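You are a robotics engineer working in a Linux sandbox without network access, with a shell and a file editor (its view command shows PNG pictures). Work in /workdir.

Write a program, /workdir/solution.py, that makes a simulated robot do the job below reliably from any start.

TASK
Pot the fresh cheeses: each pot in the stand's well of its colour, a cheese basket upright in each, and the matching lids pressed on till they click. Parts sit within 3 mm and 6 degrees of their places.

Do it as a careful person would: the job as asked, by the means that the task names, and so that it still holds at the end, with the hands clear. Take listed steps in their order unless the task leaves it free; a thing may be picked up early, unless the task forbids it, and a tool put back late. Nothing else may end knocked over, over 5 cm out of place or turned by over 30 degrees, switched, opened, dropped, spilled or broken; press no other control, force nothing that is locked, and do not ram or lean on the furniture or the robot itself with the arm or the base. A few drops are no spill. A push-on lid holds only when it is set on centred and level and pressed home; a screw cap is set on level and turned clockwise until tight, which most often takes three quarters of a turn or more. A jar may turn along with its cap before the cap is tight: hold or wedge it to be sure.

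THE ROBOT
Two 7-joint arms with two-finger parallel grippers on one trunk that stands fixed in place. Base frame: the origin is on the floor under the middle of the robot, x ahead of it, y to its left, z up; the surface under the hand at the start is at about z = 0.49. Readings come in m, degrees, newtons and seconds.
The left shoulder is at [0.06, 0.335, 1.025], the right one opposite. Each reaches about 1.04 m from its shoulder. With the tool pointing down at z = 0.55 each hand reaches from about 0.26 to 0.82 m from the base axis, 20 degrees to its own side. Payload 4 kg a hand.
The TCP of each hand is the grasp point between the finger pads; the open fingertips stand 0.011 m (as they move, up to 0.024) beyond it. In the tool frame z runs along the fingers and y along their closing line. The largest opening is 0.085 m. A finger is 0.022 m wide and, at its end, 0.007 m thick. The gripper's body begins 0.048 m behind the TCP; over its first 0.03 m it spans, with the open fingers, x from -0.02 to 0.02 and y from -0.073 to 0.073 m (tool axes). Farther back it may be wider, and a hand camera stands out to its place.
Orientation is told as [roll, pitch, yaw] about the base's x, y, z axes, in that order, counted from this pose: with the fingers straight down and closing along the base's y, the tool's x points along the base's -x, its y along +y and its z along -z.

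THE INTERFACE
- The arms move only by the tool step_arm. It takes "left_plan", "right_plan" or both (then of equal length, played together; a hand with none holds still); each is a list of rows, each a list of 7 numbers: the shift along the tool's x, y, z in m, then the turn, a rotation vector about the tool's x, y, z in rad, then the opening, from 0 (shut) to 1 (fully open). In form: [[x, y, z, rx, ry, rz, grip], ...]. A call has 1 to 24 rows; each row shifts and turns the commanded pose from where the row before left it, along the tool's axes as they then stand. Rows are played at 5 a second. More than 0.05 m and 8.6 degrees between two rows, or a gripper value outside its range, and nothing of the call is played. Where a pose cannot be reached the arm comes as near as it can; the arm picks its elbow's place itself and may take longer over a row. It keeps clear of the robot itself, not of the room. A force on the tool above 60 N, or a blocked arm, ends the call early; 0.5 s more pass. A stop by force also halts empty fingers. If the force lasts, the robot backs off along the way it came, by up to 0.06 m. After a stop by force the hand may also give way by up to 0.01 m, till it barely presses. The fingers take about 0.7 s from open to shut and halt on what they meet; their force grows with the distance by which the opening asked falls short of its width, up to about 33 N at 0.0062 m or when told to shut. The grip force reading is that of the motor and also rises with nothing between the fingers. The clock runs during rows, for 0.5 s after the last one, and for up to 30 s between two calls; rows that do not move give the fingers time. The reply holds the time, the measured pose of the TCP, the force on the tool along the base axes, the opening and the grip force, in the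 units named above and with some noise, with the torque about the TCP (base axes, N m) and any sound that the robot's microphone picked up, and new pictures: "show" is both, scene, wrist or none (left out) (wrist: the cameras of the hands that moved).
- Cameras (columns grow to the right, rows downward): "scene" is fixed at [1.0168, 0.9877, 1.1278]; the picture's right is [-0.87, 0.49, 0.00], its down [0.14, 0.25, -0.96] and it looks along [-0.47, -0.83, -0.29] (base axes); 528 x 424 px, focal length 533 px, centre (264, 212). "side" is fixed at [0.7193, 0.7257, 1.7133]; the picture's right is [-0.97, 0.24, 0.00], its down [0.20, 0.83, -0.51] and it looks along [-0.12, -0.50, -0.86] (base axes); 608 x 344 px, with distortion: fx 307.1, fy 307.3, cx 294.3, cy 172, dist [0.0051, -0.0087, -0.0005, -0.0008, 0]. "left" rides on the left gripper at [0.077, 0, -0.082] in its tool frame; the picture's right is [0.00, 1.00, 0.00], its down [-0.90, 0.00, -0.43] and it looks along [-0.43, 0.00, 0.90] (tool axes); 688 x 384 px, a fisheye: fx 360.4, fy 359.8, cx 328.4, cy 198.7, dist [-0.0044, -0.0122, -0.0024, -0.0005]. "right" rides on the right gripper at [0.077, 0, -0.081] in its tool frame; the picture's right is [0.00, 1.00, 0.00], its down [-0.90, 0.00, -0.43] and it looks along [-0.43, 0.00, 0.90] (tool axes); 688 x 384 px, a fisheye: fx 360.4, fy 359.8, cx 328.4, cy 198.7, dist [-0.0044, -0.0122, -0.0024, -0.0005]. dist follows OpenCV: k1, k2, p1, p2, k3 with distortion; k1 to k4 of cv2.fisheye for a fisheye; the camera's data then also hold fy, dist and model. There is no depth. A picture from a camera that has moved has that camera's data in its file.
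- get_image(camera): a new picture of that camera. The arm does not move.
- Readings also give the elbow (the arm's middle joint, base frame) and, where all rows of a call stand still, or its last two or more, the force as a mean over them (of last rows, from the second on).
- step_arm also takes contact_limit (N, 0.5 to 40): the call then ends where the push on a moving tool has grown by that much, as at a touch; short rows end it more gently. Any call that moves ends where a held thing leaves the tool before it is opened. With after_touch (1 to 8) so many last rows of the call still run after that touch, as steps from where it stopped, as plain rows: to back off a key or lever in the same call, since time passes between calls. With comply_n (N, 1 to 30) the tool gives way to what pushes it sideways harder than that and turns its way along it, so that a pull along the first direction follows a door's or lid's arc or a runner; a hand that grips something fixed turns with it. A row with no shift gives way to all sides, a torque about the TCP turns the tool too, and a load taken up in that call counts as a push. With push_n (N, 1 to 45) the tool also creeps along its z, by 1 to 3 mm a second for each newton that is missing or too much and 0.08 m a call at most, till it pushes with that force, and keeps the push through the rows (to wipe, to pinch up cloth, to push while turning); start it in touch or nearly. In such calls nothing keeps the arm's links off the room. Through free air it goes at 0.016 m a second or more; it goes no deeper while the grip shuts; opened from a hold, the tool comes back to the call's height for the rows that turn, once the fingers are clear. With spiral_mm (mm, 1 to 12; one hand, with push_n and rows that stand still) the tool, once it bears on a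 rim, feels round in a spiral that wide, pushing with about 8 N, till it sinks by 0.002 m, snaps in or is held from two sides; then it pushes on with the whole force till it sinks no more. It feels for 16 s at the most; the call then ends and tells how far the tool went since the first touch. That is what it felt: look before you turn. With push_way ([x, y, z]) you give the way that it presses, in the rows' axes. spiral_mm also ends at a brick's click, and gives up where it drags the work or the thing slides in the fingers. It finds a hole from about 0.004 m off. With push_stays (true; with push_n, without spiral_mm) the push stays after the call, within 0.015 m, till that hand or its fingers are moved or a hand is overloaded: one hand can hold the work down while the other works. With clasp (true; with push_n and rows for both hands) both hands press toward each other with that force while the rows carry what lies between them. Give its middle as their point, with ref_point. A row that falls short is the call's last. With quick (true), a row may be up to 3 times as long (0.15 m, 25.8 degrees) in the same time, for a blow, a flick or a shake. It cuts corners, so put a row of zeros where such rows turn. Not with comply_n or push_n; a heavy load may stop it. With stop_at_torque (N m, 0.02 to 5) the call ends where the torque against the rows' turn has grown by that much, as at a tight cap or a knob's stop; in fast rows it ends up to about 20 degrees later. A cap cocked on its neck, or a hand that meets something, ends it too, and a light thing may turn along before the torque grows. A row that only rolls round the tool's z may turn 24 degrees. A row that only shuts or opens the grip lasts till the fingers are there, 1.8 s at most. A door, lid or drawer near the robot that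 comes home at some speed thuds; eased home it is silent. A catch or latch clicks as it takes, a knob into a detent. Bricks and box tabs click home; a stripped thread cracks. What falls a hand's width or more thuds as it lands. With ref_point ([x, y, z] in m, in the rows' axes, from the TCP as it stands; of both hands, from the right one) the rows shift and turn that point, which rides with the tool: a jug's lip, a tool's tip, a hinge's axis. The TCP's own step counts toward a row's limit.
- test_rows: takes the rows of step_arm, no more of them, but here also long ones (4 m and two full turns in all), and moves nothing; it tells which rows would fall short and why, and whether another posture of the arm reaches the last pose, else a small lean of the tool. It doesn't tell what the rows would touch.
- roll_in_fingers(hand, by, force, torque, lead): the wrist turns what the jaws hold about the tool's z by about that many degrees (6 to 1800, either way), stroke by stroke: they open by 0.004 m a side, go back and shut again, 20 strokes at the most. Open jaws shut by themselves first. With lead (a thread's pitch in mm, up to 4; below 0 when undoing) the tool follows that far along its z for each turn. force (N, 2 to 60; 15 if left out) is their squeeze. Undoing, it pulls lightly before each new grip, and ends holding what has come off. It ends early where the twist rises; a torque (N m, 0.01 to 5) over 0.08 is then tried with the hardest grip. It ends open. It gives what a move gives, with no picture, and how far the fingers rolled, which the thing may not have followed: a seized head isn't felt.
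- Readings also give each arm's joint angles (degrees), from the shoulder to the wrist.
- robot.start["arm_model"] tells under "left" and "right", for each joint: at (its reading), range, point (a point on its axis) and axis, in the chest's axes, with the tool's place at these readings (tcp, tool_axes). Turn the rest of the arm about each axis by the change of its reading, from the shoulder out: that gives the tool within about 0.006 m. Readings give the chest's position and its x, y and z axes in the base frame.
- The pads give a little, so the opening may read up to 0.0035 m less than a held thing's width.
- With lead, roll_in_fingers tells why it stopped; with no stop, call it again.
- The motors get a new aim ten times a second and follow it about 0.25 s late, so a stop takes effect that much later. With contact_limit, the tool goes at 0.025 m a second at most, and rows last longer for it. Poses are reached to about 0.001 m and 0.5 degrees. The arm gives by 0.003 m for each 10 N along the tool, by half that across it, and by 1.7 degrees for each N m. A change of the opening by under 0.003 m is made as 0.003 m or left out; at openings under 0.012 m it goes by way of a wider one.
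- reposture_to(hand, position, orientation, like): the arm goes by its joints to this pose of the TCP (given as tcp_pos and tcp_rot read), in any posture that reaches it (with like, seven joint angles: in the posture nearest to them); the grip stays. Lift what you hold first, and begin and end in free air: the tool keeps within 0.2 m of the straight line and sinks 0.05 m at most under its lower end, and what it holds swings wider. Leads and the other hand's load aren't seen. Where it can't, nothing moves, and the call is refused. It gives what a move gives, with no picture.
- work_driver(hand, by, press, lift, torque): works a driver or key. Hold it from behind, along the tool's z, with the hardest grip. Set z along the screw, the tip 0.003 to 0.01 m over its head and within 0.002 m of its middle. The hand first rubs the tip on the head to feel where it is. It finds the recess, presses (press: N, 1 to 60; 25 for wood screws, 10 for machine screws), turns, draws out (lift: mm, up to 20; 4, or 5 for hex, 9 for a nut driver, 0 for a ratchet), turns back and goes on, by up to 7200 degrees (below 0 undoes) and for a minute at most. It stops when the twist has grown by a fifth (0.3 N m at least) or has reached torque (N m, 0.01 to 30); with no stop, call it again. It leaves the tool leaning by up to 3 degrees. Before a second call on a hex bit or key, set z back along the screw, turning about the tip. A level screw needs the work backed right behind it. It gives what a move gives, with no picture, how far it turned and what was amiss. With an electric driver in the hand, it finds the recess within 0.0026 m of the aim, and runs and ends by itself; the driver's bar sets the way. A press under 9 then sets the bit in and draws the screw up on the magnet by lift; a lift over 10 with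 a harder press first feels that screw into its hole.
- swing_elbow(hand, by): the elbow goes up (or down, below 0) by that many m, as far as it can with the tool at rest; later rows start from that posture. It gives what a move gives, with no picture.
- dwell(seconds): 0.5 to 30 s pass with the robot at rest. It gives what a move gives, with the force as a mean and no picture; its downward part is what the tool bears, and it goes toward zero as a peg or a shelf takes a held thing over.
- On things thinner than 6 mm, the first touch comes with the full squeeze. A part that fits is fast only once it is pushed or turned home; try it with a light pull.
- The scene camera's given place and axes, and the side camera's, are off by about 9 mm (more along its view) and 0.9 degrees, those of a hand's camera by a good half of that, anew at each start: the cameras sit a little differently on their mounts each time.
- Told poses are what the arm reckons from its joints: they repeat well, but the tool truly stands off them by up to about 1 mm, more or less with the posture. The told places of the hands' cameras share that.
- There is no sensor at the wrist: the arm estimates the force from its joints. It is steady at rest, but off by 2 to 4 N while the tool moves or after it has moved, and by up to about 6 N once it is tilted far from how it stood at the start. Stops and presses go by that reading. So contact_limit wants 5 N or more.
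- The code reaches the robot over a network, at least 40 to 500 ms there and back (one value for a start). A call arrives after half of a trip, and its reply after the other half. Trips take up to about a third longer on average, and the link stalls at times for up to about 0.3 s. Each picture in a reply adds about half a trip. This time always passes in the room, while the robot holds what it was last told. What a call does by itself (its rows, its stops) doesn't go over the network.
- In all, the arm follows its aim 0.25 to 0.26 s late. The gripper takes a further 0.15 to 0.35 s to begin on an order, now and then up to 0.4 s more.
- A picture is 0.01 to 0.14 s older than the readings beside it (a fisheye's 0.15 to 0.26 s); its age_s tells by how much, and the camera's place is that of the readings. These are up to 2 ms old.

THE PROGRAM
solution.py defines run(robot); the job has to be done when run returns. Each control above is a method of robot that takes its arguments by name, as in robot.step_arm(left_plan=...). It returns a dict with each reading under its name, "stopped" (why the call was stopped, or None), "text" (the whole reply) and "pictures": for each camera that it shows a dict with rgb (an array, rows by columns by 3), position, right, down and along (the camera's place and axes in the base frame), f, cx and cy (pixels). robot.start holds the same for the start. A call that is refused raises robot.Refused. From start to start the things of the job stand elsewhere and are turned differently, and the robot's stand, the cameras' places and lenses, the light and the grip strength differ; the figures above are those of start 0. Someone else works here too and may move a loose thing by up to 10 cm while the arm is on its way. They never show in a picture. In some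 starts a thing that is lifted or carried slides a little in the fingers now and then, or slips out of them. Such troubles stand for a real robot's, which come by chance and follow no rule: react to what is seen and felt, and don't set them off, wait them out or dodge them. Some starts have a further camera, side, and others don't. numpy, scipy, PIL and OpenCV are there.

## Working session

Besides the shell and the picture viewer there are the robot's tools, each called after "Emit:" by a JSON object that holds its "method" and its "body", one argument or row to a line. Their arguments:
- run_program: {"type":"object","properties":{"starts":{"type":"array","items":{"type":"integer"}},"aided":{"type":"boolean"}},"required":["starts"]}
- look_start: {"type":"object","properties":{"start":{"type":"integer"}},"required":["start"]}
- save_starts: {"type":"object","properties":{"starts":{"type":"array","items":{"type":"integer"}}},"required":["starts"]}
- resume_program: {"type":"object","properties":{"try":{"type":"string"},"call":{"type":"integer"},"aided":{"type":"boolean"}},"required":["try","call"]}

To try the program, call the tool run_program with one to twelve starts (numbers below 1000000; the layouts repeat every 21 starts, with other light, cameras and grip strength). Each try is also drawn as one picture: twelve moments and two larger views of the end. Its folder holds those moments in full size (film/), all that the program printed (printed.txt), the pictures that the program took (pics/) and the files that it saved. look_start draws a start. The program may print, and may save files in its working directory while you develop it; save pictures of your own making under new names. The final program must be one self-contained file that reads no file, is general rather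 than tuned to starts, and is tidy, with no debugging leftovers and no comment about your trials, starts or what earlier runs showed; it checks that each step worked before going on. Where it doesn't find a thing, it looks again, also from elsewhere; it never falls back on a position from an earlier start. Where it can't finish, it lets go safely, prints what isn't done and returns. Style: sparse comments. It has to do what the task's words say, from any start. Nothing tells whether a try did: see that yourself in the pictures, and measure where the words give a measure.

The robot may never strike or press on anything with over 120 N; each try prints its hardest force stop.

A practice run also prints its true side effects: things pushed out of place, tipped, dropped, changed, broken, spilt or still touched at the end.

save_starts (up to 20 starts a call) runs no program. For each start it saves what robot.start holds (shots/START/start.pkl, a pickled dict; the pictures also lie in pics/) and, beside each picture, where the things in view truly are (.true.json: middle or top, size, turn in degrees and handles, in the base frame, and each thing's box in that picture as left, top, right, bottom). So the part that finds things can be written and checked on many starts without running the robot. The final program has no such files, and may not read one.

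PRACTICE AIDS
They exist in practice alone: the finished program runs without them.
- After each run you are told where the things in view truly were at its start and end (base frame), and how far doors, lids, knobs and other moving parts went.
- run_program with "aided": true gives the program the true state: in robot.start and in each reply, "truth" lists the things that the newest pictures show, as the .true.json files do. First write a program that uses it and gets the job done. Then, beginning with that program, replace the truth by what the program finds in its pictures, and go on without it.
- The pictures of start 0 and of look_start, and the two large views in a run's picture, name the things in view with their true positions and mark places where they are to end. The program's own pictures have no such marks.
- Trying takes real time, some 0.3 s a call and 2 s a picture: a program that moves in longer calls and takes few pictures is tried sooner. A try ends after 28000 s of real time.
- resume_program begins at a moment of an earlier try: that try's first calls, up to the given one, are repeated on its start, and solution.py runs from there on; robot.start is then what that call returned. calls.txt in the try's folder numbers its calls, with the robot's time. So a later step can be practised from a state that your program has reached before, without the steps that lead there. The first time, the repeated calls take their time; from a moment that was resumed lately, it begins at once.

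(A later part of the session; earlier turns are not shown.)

```bash
cd /workdir && cat src/c_shape.py src/d_scene.py
```

```text
class Shape:
    """A solid of revolution, given by its outline (radius, height) in mm, with its middle as the origin."""

    def __init__(self, outline, bore=0.0):
        outline = np.array(outline, float) / 1000
        self.radius, self.height = outline.max(0)
        self.outline = outline - [0, self.height / 2]
        self.bore = bore / 1000
        self.normals = unit(np.diff(outline, axis=0)[:, ::-1] * [1, -1])
        self.solid = np.zeros((400, 200), np.uint8)
        cv2.fillPoly(self.solid, [np.int32(np.round(self.outline * 5000 + [0, 200]))], 1)

    def contains(self, points):
        r = np.minimum(np.hypot(points[..., 0], points[..., 1]) * 5000 + 0.5, 199)
        return self.solid[np.clip(points[..., 2] * 5000 + 200.5, 0, 399).astype(int), r.astype(int)] > 0

    def contour(self, eye):
        """Points of the silhouette and of the mouth seen from the eye, the way out at each, and which are the mouth's."""
        (r, h), (nr, nh) = self.outline.T, self.normals.T
        bearing, off = np.arctan2(eye[1], eye[0]), np.hypot(eye[0], eye[1])
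        phi = np.linspace(0, 2 * np.pi, 48, endpoint=False)
        rest = nh * (eye[2] - h[:-1]) - nr * r[:-1]
        facing = nr[:, None] * off * np.cos(phi) + rest[:, None] > 0
        corner, at = np.nonzero(facing[:-1] != facing[1:])
        spots = [np.column_stack([self.outline[corner + 1], phi[at], self.normals[corner] + self.normals[corner + 1],
                                  np.ones(len(at))])]
        for i in np.nonzero(np.abs(rest) < np.abs(nr) * off)[0]:
            count = round(np.linalg.norm(self.outline[i + 1] - self.outline[i]) / 0.003)
            limb = np.arccos(-rest[i] / (nr[i] * off))
            spots += [[[*self.outline[i] + (self.outline[i + 1] - self.outline[i]) * (k + 0.5) / count, side, *self.normals[i], 0]]
                      for k in range(count) for side in (limb, -limb)]
        outer = sum(map(len, spots))
        if self.bore and eye[2] > self.height / 2 + 0.3 * off:
            spots.append([[self.bore, self.height / 2 - 0.0014, a, -1, 0, 1] for a in phi])
        r, h, phi, nr, nh, rim = np.concatenate(spots).T[..., None]
        radial = np.hstack([np.cos(phi + bearing), np.sin(phi + bearing), 0 * phi])
        points, normal, circular = r * radial + h * UP, nr * radial + nh * UP, np.cross(UP, radial)
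        ray = unit(points - eye)
        out = unit(np.cross(np.where(rim > 0, circular, np.cross(normal, circular)), ray))
        out *= np.sign(np.sum(out * normal, 1, keepdims=True))
        beside = (points + 0.0005 * out)[:, None] + ray[:, None] * np.linspace(-0.07, 0.07, 71)[:, None]
        mouth = np.arange(len(points)) >= outer
        keep = ~self.contains(beside).any(1) | mouth
        if mouth.any():
            top = points + ray * (self.height / 2 - points[:, 2:]) / ray[:, 2:]
            keep &= mouth | (np.hypot(top[:, 0], top[:, 1]) > self.bore + 0.0055)
        return points[keep], out[keep], mouth[keep]


SHAPES = {
    "pot": Shape([(0, 0), (24, 0), (26.1, 2), (26.1, 39), (29, 41), (29, 42.5), (26.2, 44), (26.2, 49), (25.2, 50), (0, 50)], 22.2),
    "basket": Shape([(0, 0), (18.3, 0), (22.1, 6), (22.1, 58), (0, 58)]),
    "lid": Shape([(0, 0), (29.6, 0), (29.6, 21), (27.8, 23), (0, 23)]),
    "well": Shape([(30, 0), (34.7, 0), (34.7, 13), (33.7, 14), (28.7, 14), (26.7, 11), (26.7, 0), (30, 0)]),
}
RESTING = np.diag([0.02, 0.02, 0, 0, 0, 0.4])
LEVEL = np.diag([0.02, 0.02, 0.02, 0, 0, 0.4])
FREE = np.diag([0.02, 0.02, 0.01, 0.25, 0.25, 0.25])


class Thing:
    def __init__(self, kind, colour, centre, axis=UP):
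        self.kind, self.colour, self.shape = kind, colour, SHAPES[kind]
        self.centre, self.axis = np.array(centre, float), np.array(axis, float)

    def __str__(self):
        return self.kind if self.kind == "basket" else f"{self.colour} {self.kind}"

    def copy(self):
        return Thing(self.kind, self.colour, self.centre, self.axis)

    def point(self, height):
        return self.centre + self.axis * (height - self.shape.height / 2)

    def distance(self, points):
        """Signed distance from the cylinder that encloses the thing."""
        offset = points - self.centre
        along = offset @ self.axis
        across = np.sqrt(np.maximum(np.sum(offset * offset, -1) - along ** 2, 0)) - self.shape.radius
        along = np.abs(along) - self.shape.height / 2
        return np.hypot(np.maximum(across, 0), np.maximum(along, 0)) + np.minimum(np.maximum(across, along), 0)

    def hull(self):
        """Points on the thing's surface that span it."""
        spokes = np.array([heading(a) for a in range(0, 360, 20)])
        r, h = self.shape.outline[1:-1].T[..., None, None]
        return self.centre + (r * spokes + h * UP).reshape(-1, 3) @ turn(swing(UP, self.axis)).T

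    def rest_on(self, height):
        self.centre[2] += height - self.hull()[:, 2].min()
        return self

    def moved(self, p, R):
        """The thing, given in the frame (p, R), in the frame around it."""
        return Thing(self.kind, self.colour, p + R @ self.centre, R @ self.axis)

    def seen_from(self, p, R):
        return self.moved(-p @ R, R.T)

    def contour(self, view, others=()):
        """The part of the silhouette that is neither hidden in this view nor before its own colour."""
        frame = turn(swing(UP, self.axis))
        points, out, mouth = self.shape.contour((view.place - self.centre) @ frame)
        points, out = self.centre + points @ frame.T, out @ frame.T
        shown = view.sample(view.free, view.project(points[None]))[0] == 255
        sight = unit(view.place - self.centre)
        for other in others:
            offset = other.centre - self.centre
            if other is not self and np.linalg.norm(np.cross(offset, sight)) < 0.075:
                reach = np.linspace(-0.04, 0.04, 21) + offset @ sight
                path = (points + 0.001 * out)[:, None] + unit(view.place - points)[:, None] * reach[:, None]
                hit = other.shape.contains((path - other.centre) @ turn(swing(UP, other.axis)))
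                shown &= ~(hit & ((reach > -0.003) | (other.colour == self.colour) & ~mouth[:, None])).any(1)
        return points[shown], out[shown], mouth[shown]

    def edges(self, view, reach, others=()):
        """For each point of the silhouette: how far out the picture has its edge, and how surely."""
        points, out, mouth = self.contour(view, others)
        if len(points) < 8:
            return points[:0], out[:0], np.zeros(0), np.zeros(0)
        step = 0.6 * np.linalg.norm(view.place - self.centre) / view.lens["f"]
        count = int(reach / step) + 3
        offsets = np.arange(-count - 7, count + 8) * step
        middle, ahead = view.project(np.stack([points, points + out * 0.001]))
        pixels = middle[:, None] + (ahead - middle)[:, None] * offsets[:, None] / 0.001
        rgb = view.sample(view.rgb, pixels).astype(np.float32)
        member = view.sample(view.layers[self.colour], pixels).astype(np.float32) / 255
        change = (rgb[:, 8:-6] + rgb[:, 9:-5] - rgb[:, 6:-8] - rgb[:, 5:-9]) / 2
        slope = np.where(mouth[:, None], np.maximum(-change.sum(2) / 1.7, 0), np.linalg.norm(change, axis=2))
        near = cv2.blur(member, (5, 1))
        inside, outside = np.maximum(near[:, 3:-11], 0.8 * mouth[:, None]), near[:, 11:-3]
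        clear = cv2.erode(view.sample(view.free, pixels), np.ones((1, 7), np.uint8))[:, 7:-7] == 255
        merit = slope / (slope + 25) * (0.1 + 0.9 * inside) * (1 - 0.9 * outside) * clear
        merit[:, 1:-1] *= (slope[:, 1:-1] >= slope[:, :-2]) & (slope[:, 1:-1] >= slope[:, 2:])
        best = 1 + np.argmax((merit / (1 + (offsets[7:-7] / reach) ** 2))[:, 1:-1], 1)
        rows = np.arange(len(points))
        before, peak, after = (slope[rows, best + k] for k in (-1, 0, 1))
        fine = np.clip((after - before) / (2 * (2 * peak - before - after) + 1e-6), -0.5, 0.5)
        return points, out, offsets[7 + best] + fine * step, merit[rows, best]

    def match(self, views, others=()):
        """How well the views bear this pose out, from 0 to 1, and on how many points of the silhouette."""
        scores = [np.zeros(0)]
        for view in views:
            if view.facing(self.centre):
                tolerance = 0.0006 + 0.002 * np.linalg.norm(self.centre - view.place)
                _, _, gap, merit = self.edges(view, 0.002, others)
                scores.append(np.minimum(merit / 0.5, 1) * np.exp(-(gap / tolerance) ** 2))
        scores = np.concatenate(scores)
        return scores.sum() / (len(scores) + 3), len(scores)


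def fit(groups, views, reaches, freedom, others=(), arms=()):
    """Move rigid groups of things, and the camera mounts of the arms, till the silhouettes lie on the edges."""
    size = 6 * (len(groups) + len(arms))
    slack = np.repeat([0.004, 0.008], 3)
    total = np.concatenate([np.zeros(6 * len(groups)), *(arm.mount / slack for arm in arms)])
    for reach in reaches:
        pivots = [np.mean([thing.centre for thing in group], 0) for group in groups]
        lines, gaps, weights = [np.zeros((0, size))], [np.zeros(0)], [np.zeros(0)]
        for view, (i, group) in itertools.product(views, enumerate(groups)):
            for thing in group:
                if not view.facing(thing.centre):
                    continue
                points, out, gap, merit = thing.edges(view, reach, others)
                line = np.zeros((len(gap), size))
                line[:, 6 * i:6 * i + 6] = np.hstack([out, np.cross(points - pivots[i], out)]) @ freedom
                if view.arm in arms:
                    at = 6 * (len(groups) + arms.index(view.arm))
                    line[:, at:at + 6] = -np.hstack([out @ view.axes, np.cross(points - view.place, out) @ view.axes]) * slack
                noise = 0.0003 + 0.003 * np.linalg.norm(thing.centre - view.place) + 0.2 * reach
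                lines.append(line), gaps.append(gap), weights.append(merit ** 2 / noise ** 2)
        lines, gaps, weights = map(np.concatenate, (lines, gaps, weights))
        step = np.zeros(size)
        for scale in (1.0, 0.5, 0.3, 0.3):
            weighted = lines.T * weights / (1 + ((gaps - lines @ step) / (scale * reach)) ** 2) ** 2
            step = np.linalg.solve(weighted @ lines + np.eye(size), weighted @ gaps - total)
        total += step
        for group, pivot, move in zip(groups, pivots, step.reshape(-1, 6) @ freedom.T):
            for thing in group:
                thing.centre = pivot + move[:3] + turn(move[3:]) @ (thing.centre - pivot)
                thing.axis = turn(move[3:]) @ thing.axis
        for arm, mount in zip(arms, total.reshape(-1, 6)[len(groups):]):
            arm.mount = mount * slack
        for view in views if arms else ():
            view.settle()


CELL = 0.004
GRID = np.stack(np.meshgrid(np.arange(0.2, 1.05, CELL), np.arange(-0.5, 0.85, CELL), indexing="ij"), -1)
COARSE = (0.014, 0.01, 0.006, 0.004, 0.003, 0.002)
FINE = (0.005, 0.003, 0.002, 0.0015)
BOARD = STAND = 0.014
KINDS = ("pot", "basket", "lid")
SEAT = {"pot": 0.0, "basket": 0.004, "lid": 0.043}


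def from_above(views, names, height):
    """Colour layers of the views laid onto a level plane, and the weight with which each cell is seen."""
    points = np.dstack([GRID, np.full(GRID.shape[:2], height)])
    sums, seen = np.zeros((len(names), *GRID.shape[:2]), np.float32), np.zeros(GRID.shape[:2], np.float32)
    for view in views:
        pixels = view.project(points)
        weight = view.sample(view.free, pixels) / 255 * np.maximum(unit(view.place - points)[..., 2], 0) ** 4
        sums += [view.sample(view.layers[name], pixels) / 255 * weight for name in names]
        seen += weight
    return sums / (seen + 0.01), seen


def find_wells(views, heights):
    """Four rings, one of each colour, on the corners of the stand's rectangle."""
    radius = np.hypot(*np.mgrid[-12:13, -12:13]) * CELL
    ring, outside = np.abs(radius - 0.031) < 0.004, np.abs(radius - 0.043) < 0.004
    kernel = np.float32(ring / ring.sum() - outside / outside.sum())
    best = 2.0, None
    for height in heights:
        peaks = []
        for layer in from_above(views, COLOURS, height)[0]:
            score = cv2.filter2D(np.float32(layer), -1, kernel)
            cells = np.argwhere((score == cv2.dilate(score, np.ones((9, 9)))) & (score > 0.3))
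            peaks.append(sorted(((score[i, j], *GRID[i, j]) for i, j in cells), reverse=True)[:4])
        for choice in map(np.array, itertools.product(*peaks)):
            spans = sorted(np.linalg.norm(a - b) for a, b in itertools.combinations(choice[:, 1:], 2))
            score = choice[:, 0].sum() - 20 * np.abs(spans - np.repeat([0.092, 0.096, 0.133], 2)).max()
            if score > best[0]:
                best = score, [Thing("well", c, [x, y, height - 0.003]) for c, (_, x, y) in zip(COLOURS, choice)]
    return best[1]


class Scene:
    """What is known of the work top: the stand with what sits in it, and the loose parts."""

    def __init__(self, wells):
        self.wells, self.seated, self.loose = wells, [], []
        self.ground = self.room = None

    @property
    def board(self):
        return np.mean([well.point(0)[2] for well in self.wells]) - STAND

    @property
    def table(self):
        return self.board - BOARD

    @property
    def levels(self):
        return np.array([self.table, self.board, self.board + STAND])

    def everything(self):
        return self.wells + self.seated + self.loose

    def stand_frame(self):
        centres = np.array([well.centre for well in self.wells])
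        side = unit(min(centres[1:] - centres[0], key=np.linalg.norm) * [1, 1, 0])
        return centres.mean(0) * [1, 1, 0] + self.board * UP, np.stack([side, np.cross(UP, side), UP], 1)

    def square_up(self):
        """Put the wells exactly on the corners of the stand's rectangle."""
        middle, frame = self.stand_frame()
        corners = np.array([(well.centre - middle) @ frame for well in self.wells])
        for well, corner in zip(self.wells, corners):
            well.centre = middle + frame @ (np.sign(corner) * [0.046, 0.048, STAND + well.shape.height / 2])

    def unsupported(self, thing):
        """How far the thing is from resting on the table, the board or the stand."""
        return np.abs(thing.hull()[:, 2].min() - self.levels).min()

    def missing(self, kind, colour):
        known = sum(thing.kind == kind and thing.colour == colour for thing in self.seated + self.loose)
        return known < (4 if kind == "basket" else 1)

    def blobs(self, view, colour):
        """Places under patches of this colour that no known thing explains, the most telling first."""
        mask = np.uint8((view.layers[colour] > 127) & (view.free > 0))
        for thing in self.everything():
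            if view.facing(thing.centre, 70):
                view.cover(mask, thing.hull(), 2)
        if colour == "white":
            middle, frame = self.stand_frame()
            outline = [[*np.clip(0.115 * heading(a)[:2], -0.096, 0.096), z] for a in range(0, 360, 10) for z in (0, STAND)]
            view.cover(mask, middle + np.array(outline) @ frame.T, 2)
        _, _, stats, _ = cv2.connectedComponentsWithStats(cv2.morphologyEx(mask, cv2.MORPH_OPEN, np.ones((3, 3))))
        for left, top, width, height, area in stats[1:]:
            ray = view.rays([left + width / 2, top + height / 2])
            reach = (self.board + 0.018 - view.place[2]) / min(ray[2], -0.1)
            spot, scale = view.place + reach * ray, reach / view.lens["f"]
            inside = (spot[:2] > GRID[0, 0]).all() and (spot[:2] < GRID[-1, -1]).all()
            if inside and ray[2] < -0.6 and area * scale ** 2 > 0.0003 and 0.035 < max(width, height) * scale < 0.11:
                yield abs(np.sqrt(width * height) * scale - 0.06) + 0.05 * ray[2], spot

    def identify(self, kinds, colour, spot, views):
        """The kind and pose that best explain the views at this spot."""
        others = self.everything()
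        probe = Thing(kinds[0], colour, spot)
        views = [view for view in views if view.facing(spot)]
        views = sorted(views, key=lambda v: -len(probe.contour(v, others)[0]) / np.linalg.norm(v.place - spot) ** 2)[:5]
        axes = [UP, -UP] + [heading(a) for a in range(0, 360, 45)] + [unit(UP + 0.4 * heading(a)) for a in range(0, 360, 90)]
        guesses = [Thing(kind, colour, spot, axis).rest_on(self.board - 0.005) for kind in kinds for axis in axes]

        def doubt(guess):
            return 0.15 * ramp(self.unsupported(guess), 0.002, 0.005) + 0.1 * (guess.axis[2] < -0.5)

        for reaches, keep in ((COARSE[:3], 6), (COARSE[3:] + FINE, 1)):
            for guess in guesses:
                fit([[guess]], views, reaches, FREE, others)
            guesses = sorted(guesses, key=lambda guess: doubt(guess) - guess.match(views, others)[0])[:keep]
        return guesses[0], *guesses[0].match(views, others)

    def detect(self, views):
        """Look in the views for the parts that are not known."""
        for colour in (*COLOURS, "white"):
            tried = []
            while kinds := [kind for kind in (["basket"] if colour == "white" else ["pot", "lid"]) if self.missing(kind, colour)]:
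                spots = [blob for view in views for blob in self.blobs(view, colour)
                         if all(np.linalg.norm(blob[1] - old) > 0.015 for old in tried)]
                if not spots or len(tried) > 12:
                    break
                tried.append(min(spots, key=lambda blob: blob[0])[1])
                thing, score, count = self.identify(kinds, colour, tried[-1], views)
                note('try', colour, tried[-1], thing, thing.centre, thing.axis, score, count)
                if score > 0.45 and count > 50 and abs(thing.hull()[:, 2].min() - self.board) < 0.05:
                    self.settle(thing, views)
                    self.loose.append(thing)

    def settle(self, thing, views):
        """Stand a thing that is nearly upright exactly so on what bears it."""
        foot = thing.centre[2] - thing.shape.height / 2
        level = min(self.levels, key=lambda height: abs(height - foot))
        if abs(thing.axis[2]) > np.cos(np.radians(8)) and abs(level - foot) < 0.004:
            thing.axis = UP * np.sign(thing.axis[2])
            fit([[thing.rest_on(level)]], views, FINE, RESTING, self.everything())

    def confirm(self, thing, view):
        """Whether the thing is still about where it was; if so, its pose is refreshed."""
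        guess, others = thing.copy(), [other for other in self.everything() if other is not thing]
        fit([[guess]], [view], COARSE[1:3] + FINE, RESTING, others)
        score, count = guess.match([view], others)
        note('confirm', thing, guess.centre - thing.centre, score, count)
        if score < 0.45 or count < 25 or np.linalg.norm(guess.centre - thing.centre) > 0.008:
            return False
        thing.centre, thing.axis = guess.centre, guess.axis
        return True

    def follow_stand(self, views, others=()):
        """Whether the stand is about where it was; if so, its pose is refreshed."""
        parts = [part.copy() for part in self.wells + self.seated]
        others = [*parts, *self.loose, *others]
        fit([parts], views, FINE, RESTING, others)
        scores, counts = np.array([well.match(views, others) for well in parts[:4]]).T
        note('stand', parts[0].centre - self.wells[0].centre, scores, counts)
        if counts.sum() < 50 or scores @ counts < 0.5 * counts.sum():
            return False
        for part, fitted in zip(self.wells + self.seated, parts):
            part.centre = fitted.centre
        return True

    def regain_stand(self, views):
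        """Find the stand after it has been moved, and take along what sits in it."""
        rings = find_wells(views, [self.wells[0].point(0.01)[2]])
        if rings is None:
            return False
        old, new = (np.array([well.centre for well in wells]) for wells in (self.wells, rings))
        a, b = ((centres - centres.mean(0)) @ [1, 1j, 0] for centres in (old, new))
        R, shift = turn(np.angle(np.vdot(a, b)) * UP), (new - old).mean(0) * [1, 1, 0]
        parts = self.wells + self.seated
        for part in parts:
            part.centre = old.mean(0) + shift + R @ (part.centre - old.mean(0))
        fit([parts], views, COARSE, RESTING, self.everything())
        return self.follow_stand(views)

    def stack(self, well):
        """What sits in this well, from the bottom up."""
        return [part for part in self.seated if np.linalg.norm((part.centre - well.centre)[:2]) < 0.01]

    def goals(self, kind, colour=None):
        """The places that are ready to take a thing of this kind and colour."""
        return [Thing(kind, "white" if kind == "basket" else well.colour, well.point(SEAT[kind] + SHAPES[kind].height / 2))
                for well in self.wells if len(self.stack(well)) == KINDS.index(kind) and colour in (None, "white", well.colour)]

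    def update(self, views):
        """Forget what the views no longer show in its place, and find it anew."""
        if not self.follow_stand(views):
            self.regain_stand(views)
        for thing in self.loose + [stack[-1] for stack in map(self.stack, self.wells) if stack]:
            score, count = thing.match([view for view in views if view.facing(thing.centre, 45)], self.everything())
            note('update', thing, score, count)
            if count > 40 and score < (0.45 if thing in self.loose else 0.25):
                (self.loose if thing in self.loose else self.seated).remove(thing)
        self.detect(views)
        for thing in list(self.loose):
            for goal in self.goals(thing.kind, thing.colour):
                if np.linalg.norm(goal.centre - thing.centre) < 0.004 and angle(thing.axis, UP) < 7:
                    self.loose.remove(thing)
                    self.seated.append(goal)

    def surprises(self, view, place):
        """Whether the view shows something unknown close to this place."""
        return any(np.linalg.norm((spot - place)[:2]) < 0.11 for colour in (*COLOURS, "white") for _, spot in self.blobs(view, colour))

    def chart(self, views):
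        """Map the board's outline, the clutter beside it and the level places where things can be set down."""
        (dark,), seen = from_above(views, ["board"], self.board)
        _, labels, stats, _ = cv2.connectedComponentsWithStats(np.uint8(dark > 0.5))
        cells = np.argwhere(labels == 1 + np.argmax(stats[1:, cv2.CC_STAT_AREA]))
        board = np.zeros(seen.shape, np.uint8)
        cv2.fillConvexPoly(board, np.int32(np.round(cv2.boxPoints(cv2.minAreaRect(np.int32(cells[:, ::-1]))))), 1)
        bare, seen = np.zeros(seen.shape), np.zeros(seen.shape, bool)
        points = np.dstack([GRID, np.full(seen.shape, self.table + 0.02)])
        for view in views:
            mask, pixels = view.free.copy(), view.project(points)
            for thing in self.loose:
                if view.facing(thing.centre, 70):
                    view.cover(mask, thing.hull(), 4)
            shown = (view.sample(mask, pixels) == 255) & (unit(view.place - points)[..., 2] > 0.7)
            bare = np.maximum(bare, shown * sum(view.sample(view.layers[name], pixels) / 255 for name in ("wood", "board")))
            seen |= shown
        clutter = cv2.morphologyEx(np.uint8(seen & (bare < 0.3) & (board == 0)), cv2.MORPH_OPEN, np.ones((5, 5)))
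        self.ground = cv2.dilate(np.float32(BOARD * board + 0.035 * clutter), np.ones((3, 3)))
        beside = (bare > 0.5) & (board == 0) & (cv2.distanceTransform(1 - board, cv2.DIST_L2, 3) * CELL < 0.2)
        self.room = sum(cv2.distanceTransform(np.uint8(level), cv2.DIST_L2, 3) for level in (board, beside)) * CELL

    def clearance(self, points, skip=()):
        """The gaps from these points down to the work top and across to the nearest thing."""
        cells = np.clip(np.round((points[:, :2] - GRID[0, 0]) / CELL).astype(int), 0, np.array(GRID.shape[:2]) - 1)
        middle, frame = self.stand_frame()
        over_stand = np.abs((points - middle) @ frame[:, :2]).max(1) < 0.098
        ground = self.table + np.maximum(self.ground[tuple(cells.T)], (BOARD + STAND) * over_stand)
        low = points[points[:, 2] < self.board + 0.1]
        gaps = [thing.distance(low).min(initial=1) for thing in self.everything() if thing not in skip]
        return (points[:, 2] - ground).min(), min(gaps)

    def spots(self, skip):
        """Free level places with their cost, as points on the surface."""
        points = np.dstack([GRID, self.table + self.ground])[::5, ::5][self.room[::5, ::5] > 0.055]
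        middle, frame = self.stand_frame()
        gap = np.min([np.abs((points - middle) @ frame[:, :2]).max(1) - 0.095]
                     + [thing.distance(points) for thing in self.loose if thing is not skip], axis=0)
        cost = ramp(gap, 0.11, 0.06) + 0.3 * (points[:, 2] < self.board - 0.005)
        return points[gap > 0.06], cost[gap > 0.06]
```

```bash
cd /workdir && cat src/e_arm.py src/f_plan.py
```

```text
class Trouble(Exception):
    """A step did not go as planned; the job looks again and goes on."""


def hand_points(*widths):
    """Points all over the fingers, the palm, the camera and the wrist, in the tool frame."""
    boxes = [box for width in widths for box in finger_boxes(width)]
    boxes += [np.array(box) for box in ([(-0.038, -0.045, -0.15), (0.038, 0.045, -0.063)],
                                        [(0.04, -0.025, -0.115), (0.098, 0.025, -0.07)],
                                        [(-0.048, -0.048, -0.22), (0.085, 0.048, -0.15)])]
    return np.array([p for box in boxes for p in itertools.product(*np.linspace(box.min(0), box.max(0), 3).T)])


class Arm:
    def __init__(self, robot, side):
        self.robot, self.side, self.reply = robot, side, robot.start
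        model = robot.start["arm_model"][side]
        chest, axes = np.array(robot.start["chest position"]), np.array(robot.start["chest axes"])
        self.shoulder, elbow, wrist, tcp = (chest + np.array(p) @ axes for p in (*model["point"][1::2], model["tcp"]))
        self.links = [np.linalg.norm(a - b) for a, b in ((elbow, self.shoulder), (wrist, elbow), (tcp, wrist))]
        self.sense, self.zero = -np.sign(np.dot(model["axis"][6], model["tool_axes"][2])), 0.0
        self.zero = model["at"][6] - self.roll(wrist - elbow, (np.array(model["tool_axes"]) @ axes).T)
        self.outward = 1 if side == "left" else -1
        self.aim, self.width, self.held, self.heard = self.pose(), OPENING, None, ""
        self.floor = self.aim[0][2] - 0.06
        self.mount, self.grey = np.zeros(6), np.float32([0.31, 0.32, 0.335])

    def read(self, name):
        return self.reply[f"{self.side}_{name}"]

    def pose(self):
        R = Rotation.from_euler("xyz", self.read("tcp_rot"), degrees=True).as_matrix() @ DOWN
        return np.array(self.read("tcp_pos")), R

    def roll(self, forearm, R):
        hinge = np.cross(forearm, R[..., 2])
        turned = np.degrees(np.arctan2(np.sum(hinge * R[..., 1], -1), np.sum(hinge * R[..., 0], -1)))
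        return (self.zero + self.sense * turned + 180) % 360 - 180

    def posture(self, p, R):
        """Distance from shoulder to wrist, and the wrist's pitch and roll, with the elbow up."""
        upper, fore, hand = self.links
        span = p - hand * R[..., 2] - self.shoulder
        stretch, line = np.linalg.norm(span, axis=-1, keepdims=True), unit(span)
        along = (upper ** 2 - fore ** 2 + stretch ** 2) / (2 * stretch)
        elbow = along * line + np.sqrt(np.maximum(upper ** 2 - along ** 2, 0)) * unit(UP - line * line[..., 2:])
        return stretch[..., 0], angle(span - elbow, R[..., 2]), self.roll(span - elbow, R)

    def strain(self, p, R):
        """Zero for an easy pose, growing toward the arm's limits, infinite beyond them."""
        stretch, pitch, roll = self.posture(p, R)
        over = np.stack([(stretch - sum(self.links[:2]) + 0.045) / 0.033, (0.44 - stretch) / 0.08,
                         (pitch - 95) / 15, (35 - pitch) / 18, (np.abs(roll) - 90) / 55])
        return np.where(over.max(0) > 1, np.inf, (np.maximum(over, 0) ** 2).sum(0))

    def lifted(self, p, R, held=None):
        """The position, raised till the hand and its load clear everything on the work top."""
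        points = np.vstack([HAND, *([held.hull()] if held else [])])
        lowest = (R[..., 2, :] @ points.T).min(-1)
        return p + np.maximum(self.floor - lowest - p[..., 2], 0)[..., None] * UP

    def play(self, rows, **options):
        for first in range(0, len(rows), 24):
            plan = [[*map(float, row), self.width / OPENING] for row in rows[first:first + 24]]
            self.reply = self.robot.step_arm(**{f"{self.side}_plan": plan}, **options)
            self.heard += "".join(line for line in self.reply["text"].splitlines() if line.startswith("heard"))
            if self.reply["stopped"]:
                self.aim = self.pose()
                return False
        return True

    def follow(self, way, pace=0.04, **options):
        """Move through the poses in straight lines; tells whether nothing stopped the arm."""
        rows, (p0, R0) = [], self.aim
        for p, R in way:
            v = rotvec(R0.T @ R)
            count = int(np.ceil(max(np.linalg.norm(p - p0) / pace, np.linalg.norm(v) / 0.145)))
            rows += [[*(p - p0) @ R0 @ turn(v * i / count) / count, *v / count] for i in range(count)]
            p0, R0 = p, R
        self.aim = way[-1]
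        return self.play(rows + [np.zeros(6)], **options)

    def off_by(self, p, R):
        at, turned = self.pose()
        return np.linalg.norm(at - p) + 0.1 * np.linalg.norm(rotvec(turned.T @ R))

    def move(self, way):
        """Follow the way through free air and make sure of its end."""
        for _ in range(3):
            if not self.follow(way):
                raise Trouble(f"the {self.side} arm was stopped: {self.reply['stopped']}")
            if self.off_by(*way[-1]) < 0.004:
                return
            self.aim, way = self.pose(), way[-1:]
        raise Trouble(f"the {self.side} arm fell short")

    def travel(self, p, R):
        """Go to the pose above everything, rolling the wrist the way that keeps it within its range."""
        p0, R0 = self.aim
        (lean0, twist0), (lean, twist) = lean_twist(R0), lean_twist(R)
        routes = []
        for end in twist + 2 * np.pi * np.arange(-1, 2):
            count = 2 + int(max(abs(end - twist0), np.linalg.norm(lean - lean0)) / 0.55)
            way = [(p0 + (p - p0) * s, attitude(lean0 + (lean - lean0) * s, twist0 + (end - twist0) * s))
                   for s in np.linspace(0, 1, count)]
            roll = np.unwrap([self.posture(*pose)[2] for pose in way], period=360)
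            routes.append((abs(roll[-1] - roll[0] + self.read("joint angles")[6]), way))
        way = min(routes, key=lambda route: route[0])[1]
        self.move([(self.lifted(*pose, self.held), pose[1]) for pose in way] + [(p, R)])

    def feel(self, p, R, limit=9):
        """Move straight to the pose, or till something is touched; tells whether it got there."""
        return self.follow([(p, R)], pace=0.01, contact_limit=limit)

    def grip(self, width):
        self.width = min(width, OPENING)
        self.play([np.zeros(6)])

    def look(self):
        return View(self.robot.get_image(camera=self.side)["pictures"][self.side], self)

    def observe(self, target, distance, facing=180, slant=0):
        """Look at the target from about this distance, side and slant, or as near to that as is easy."""
        out, options = unit((target - self.shoulder) * [1, 1, 0]), []
        for extra, twist in itertools.product(range(0, 50, 10), range(facing - 90, facing + 91, 15)):
            gaze = unit(np.tan(np.radians(extra)) * out + np.tan(np.radians(slant)) * heading(twist) - UP)
            R = attitude(swing(-UP, gaze), np.radians(twist)) @ turn(swing(GAZE, UP))
            p = self.lifted(target - distance * gaze - R @ LENS, R, self.held)
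            options.append((self.strain(p, R) + extra / 15 + abs(twist - facing) / 45, p, R))
        cost, p, R = min(options, key=lambda option: option[0])
        if cost == np.inf:
            return []
        self.travel(p, R)
        return [self.look()]

    def park(self):
        """Draw back beside the shoulder, where the other arm has room, and unwind if need be."""
        p = self.shoulder + [0.33, 0.09 * self.outward, 0.07]
        R = attitude(np.zeros(3), np.radians(90 * self.outward))
        if self.off_by(p, R) > 0.01:
            self.travel(p, R)
        if abs(self.read("joint angles")[0]) > 90 or abs(self.read("joint angles")[2]) > 90:
            like = [0, 15, 0, 90, 0, 75, float(self.posture(p, R)[2])]
            with contextlib.suppress(self.robot.Refused):
                self.reply = self.robot.reposture_to(hand=self.side, position=list(self.read("tcp_pos")),
                                                     orientation=list(self.read("tcp_rot")), like=like)
                self.aim = self.pose()


HAND = hand_points(OPENING, 0.0)


WIDTH = {"pot": 0.058, "basket": 0.044, "lid": 0.059}
ENTRY = {"pot": 0.014, "basket": 0.046, "lid": 0.019}
TWISTS = turn(np.radians(np.arange(0, 360, 15))[:, None] * UP)
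SKEWS = (0, 10, 20, 30, 45, 60, 75, 90, 105, 120, 135, 150)
STANDOFF = 0.1


def in_hand(thing, skew):
    """The thing in the tool frame, gripped across its axis with the tool skewed from it by that many degrees."""
    height, bite = {"pot": (0.0415, 0.011), "lid": (0.013, 0.005),
                    "basket": (0.05, 0.003) if abs(skew) <= 20 else (0.036, 0.009)}[thing.kind]
    axis = turn([0, np.radians(skew), 0]) @ -UP
    pinch = (fingertip(WIDTH[thing.kind]) - bite) * UP
    return Thing(thing.kind, thing.colour, pinch - axis * (height - thing.shape.height / 2), axis)


def aligned(held, axis):
    """The tool's attitudes, all round this axis, that bring the held thing into line with it."""
    return turn(swing(UP, axis)) @ TWISTS @ turn(swing(held.axis, UP))


class Planner:
    """Chooses hands, grips and places. A thing that cannot go straight home is set down in between."""

    def __init__(self, scene, arms):
        self.scene, self.arms, self.failed = scene, arms, []

    def hover(self, arm, p, R, held):
        """Where the camera sees the place past the held thing."""
        return arm.lifted(p + 0.07 * UP - 0.035 * unit(R[..., 0] * [1, 1, 0]), R, held)

    def standoff(self, arm, p, R):
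        return arm.lifted(p - STANDOFF * R[..., 2], R)

    def cheapest(self, arm, costs, places, attitudes, kind, skip):
        """Of these poses, the best one in which the hand has room: its cost and its index."""
        hand = HAND_AROUND[kind]
        best = np.inf, None
        for i in np.argsort(costs)[:150]:
            if costs[i] >= best[0]:
                break
            p, R = places[i], attitudes[i]
            below, beside = self.scene.clearance(np.vstack([p + (hand - back * UP) @ R.T for back in (0, 0.03)]), skip)
            if below > 0.002 and beside > 0.002:
                failures = sum(side == arm.side and np.linalg.norm(p - q) < 0.03 and np.trace(R.T @ Q) > 2.7 for side, q, Q in self.failed)
                best = min(best, (costs[i] + 1.5 * ramp(beside, 0.016, 0.002) ** 2 + ramp(below, 0.005, 0.002) + 2 * failures, i))
        return best

    def grasp(self, arm, thing, held):
        """The best pose from which the arm takes the thing so that it is held like this."""
        R = aligned(held, thing.axis)
        p = thing.centre - R @ held.centre
        cost = arm.strain(p, R) + arm.strain(self.standoff(arm, p, R), R) + arm.strain(arm.lifted(p, R, held), R)
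        cost = cost + (np.maximum(angle(R @ GAZE, -UP) - 30, 0) / 40) ** 2 + 0.3 * np.maximum((R @ GAZE)[:, 0], 0)
        cost, i = self.cheapest(arm, np.where(R[:, 2, 2] < -0.5, cost, np.inf), p, R, thing.kind, [thing])
        return (cost, p[i], R[i]) if cost < np.inf else (np.inf, None, None)

    def release(self, arm, held, goals, costs, attitudes, skip):
        """The best of these goals for the held thing: cost, the tool's pose and the thing's."""
        R = np.tile(attitudes, (len(goals), 1, 1))
        centres = np.repeat(goals, len(attitudes), 0)
        p = centres - R @ held.centre
        costs = np.ravel(costs) + arm.strain(p, R) + arm.strain(self.hover(arm, p, R, held), R)
        cost, i = self.cheapest(arm, np.where(R[:, 2, 2] < -0.45, costs, np.inf), p, R, held.kind, skip)
        return (cost, p[i], R[i], held.moved(p[i], R[i])) if cost < np.inf else NOWHERE

    def home(self, arm, held):
        skew, options = angle(held.axis, -UP), [NOWHERE]
        for goal in self.scene.goals(held.kind, held.colour) if skew < (23 if held.kind == "basket" else 33) else ():
            R = aligned(held, UP)
            cost = (skew / 22) ** 2 + 0.3 * np.maximum((R @ GAZE)[:, 0], 0)
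            options.append(self.release(arm, held, [goal.centre], cost, R, self.scene.stack(goal)))
        return min(options, key=lambda option: option[0])

    def relays(self, thing):
        """A few free spots within easy reach of both arms, with their costs."""
        points, costs = self.scene.spots(thing)
        R = np.broadcast_to(attitude(np.zeros(3), np.pi), (len(points), 3, 3))
        costs = costs + sum(arm.strain(points + height * UP, R) for arm in self.arms for height in (0.03, 0.15))
        chosen = []
        for i in np.argsort(costs):
            if len(chosen) < 8 and costs[i] < np.inf and all(np.linalg.norm(points[i] - points[j]) > 0.07 for j in chosen):
                chosen.append(i)
        return points[chosen], costs[chosen]

    def aside(self, arm, held, relays, thing):
        """The best place in between: upright if the grip allows, else lying so that it can be stood up next."""
        (points, costs), skew = relays, angle(held.axis, -UP)
        if not len(points):
            return NOWHERE
        if skew < 62:
            costs = np.repeat(costs + 2.5 + (skew / 60) ** 2, len(TWISTS))
            return self.release(arm, held, points + held.shape.height / 2 * UP, costs, aligned(held, UP), [thing])
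        slope = np.radians(4 if held.kind == "pot" else 0)
        axis = np.array([np.cos(slope), 0, np.sin(slope)])
        R = TWISTS @ min(aligned(held, axis), key=lambda attitude: attitude[2, 2])
        goals = points + Thing(held.kind, held.colour, np.zeros(3), axis).rest_on(0).centre
        onward = TWISTS @ attitude([0, 0.7, 0], 0)
        next_strain = np.min([other.strain(goals[:, None] + height * UP, onward[None]) + other.strain(goals[:, None], onward[None])
                              for other in self.arms for height in (0.1,)], axis=0)
        return self.release(arm, held, goals, costs[:, None] + 7 + ((skew - 90) / 45) ** 2 + next_strain, R, [thing])

    def place(self, arm, held, relays, thing=None):
        best = self.home(arm, held)
        return best if best[0] < 2.5 else min(best, self.aside(arm, held, relays, thing), key=lambda option: option[0])

    def pick(self, thing):
        """The arm and pose for the grip that brings the thing furthest on its way, or None."""
        best, relays = (np.inf, None), self.relays(thing)
        for skew, arm in itertools.product(sorted({sign * skew for skew in SKEWS for sign in (1, -1)}, key=abs), self.arms):
            held = in_hand(thing, skew)
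            cost, p, R = self.grasp(arm, thing, held)
            if cost + (0 if abs(skew) < 33 else 2.5 if abs(skew) < 62 else 7) < best[0]:
                cost += self.place(arm, held, relays, thing)[0]
                if cost < best[0]:
                    best = cost, (arm, p, R)
        note('pick', thing, best[0])
        return best[1]


NOWHERE = np.inf, None, None, None
HAND_AROUND = {kind: hand_points(width, width + 0.02) for kind, width in WIDTH.items()}
```

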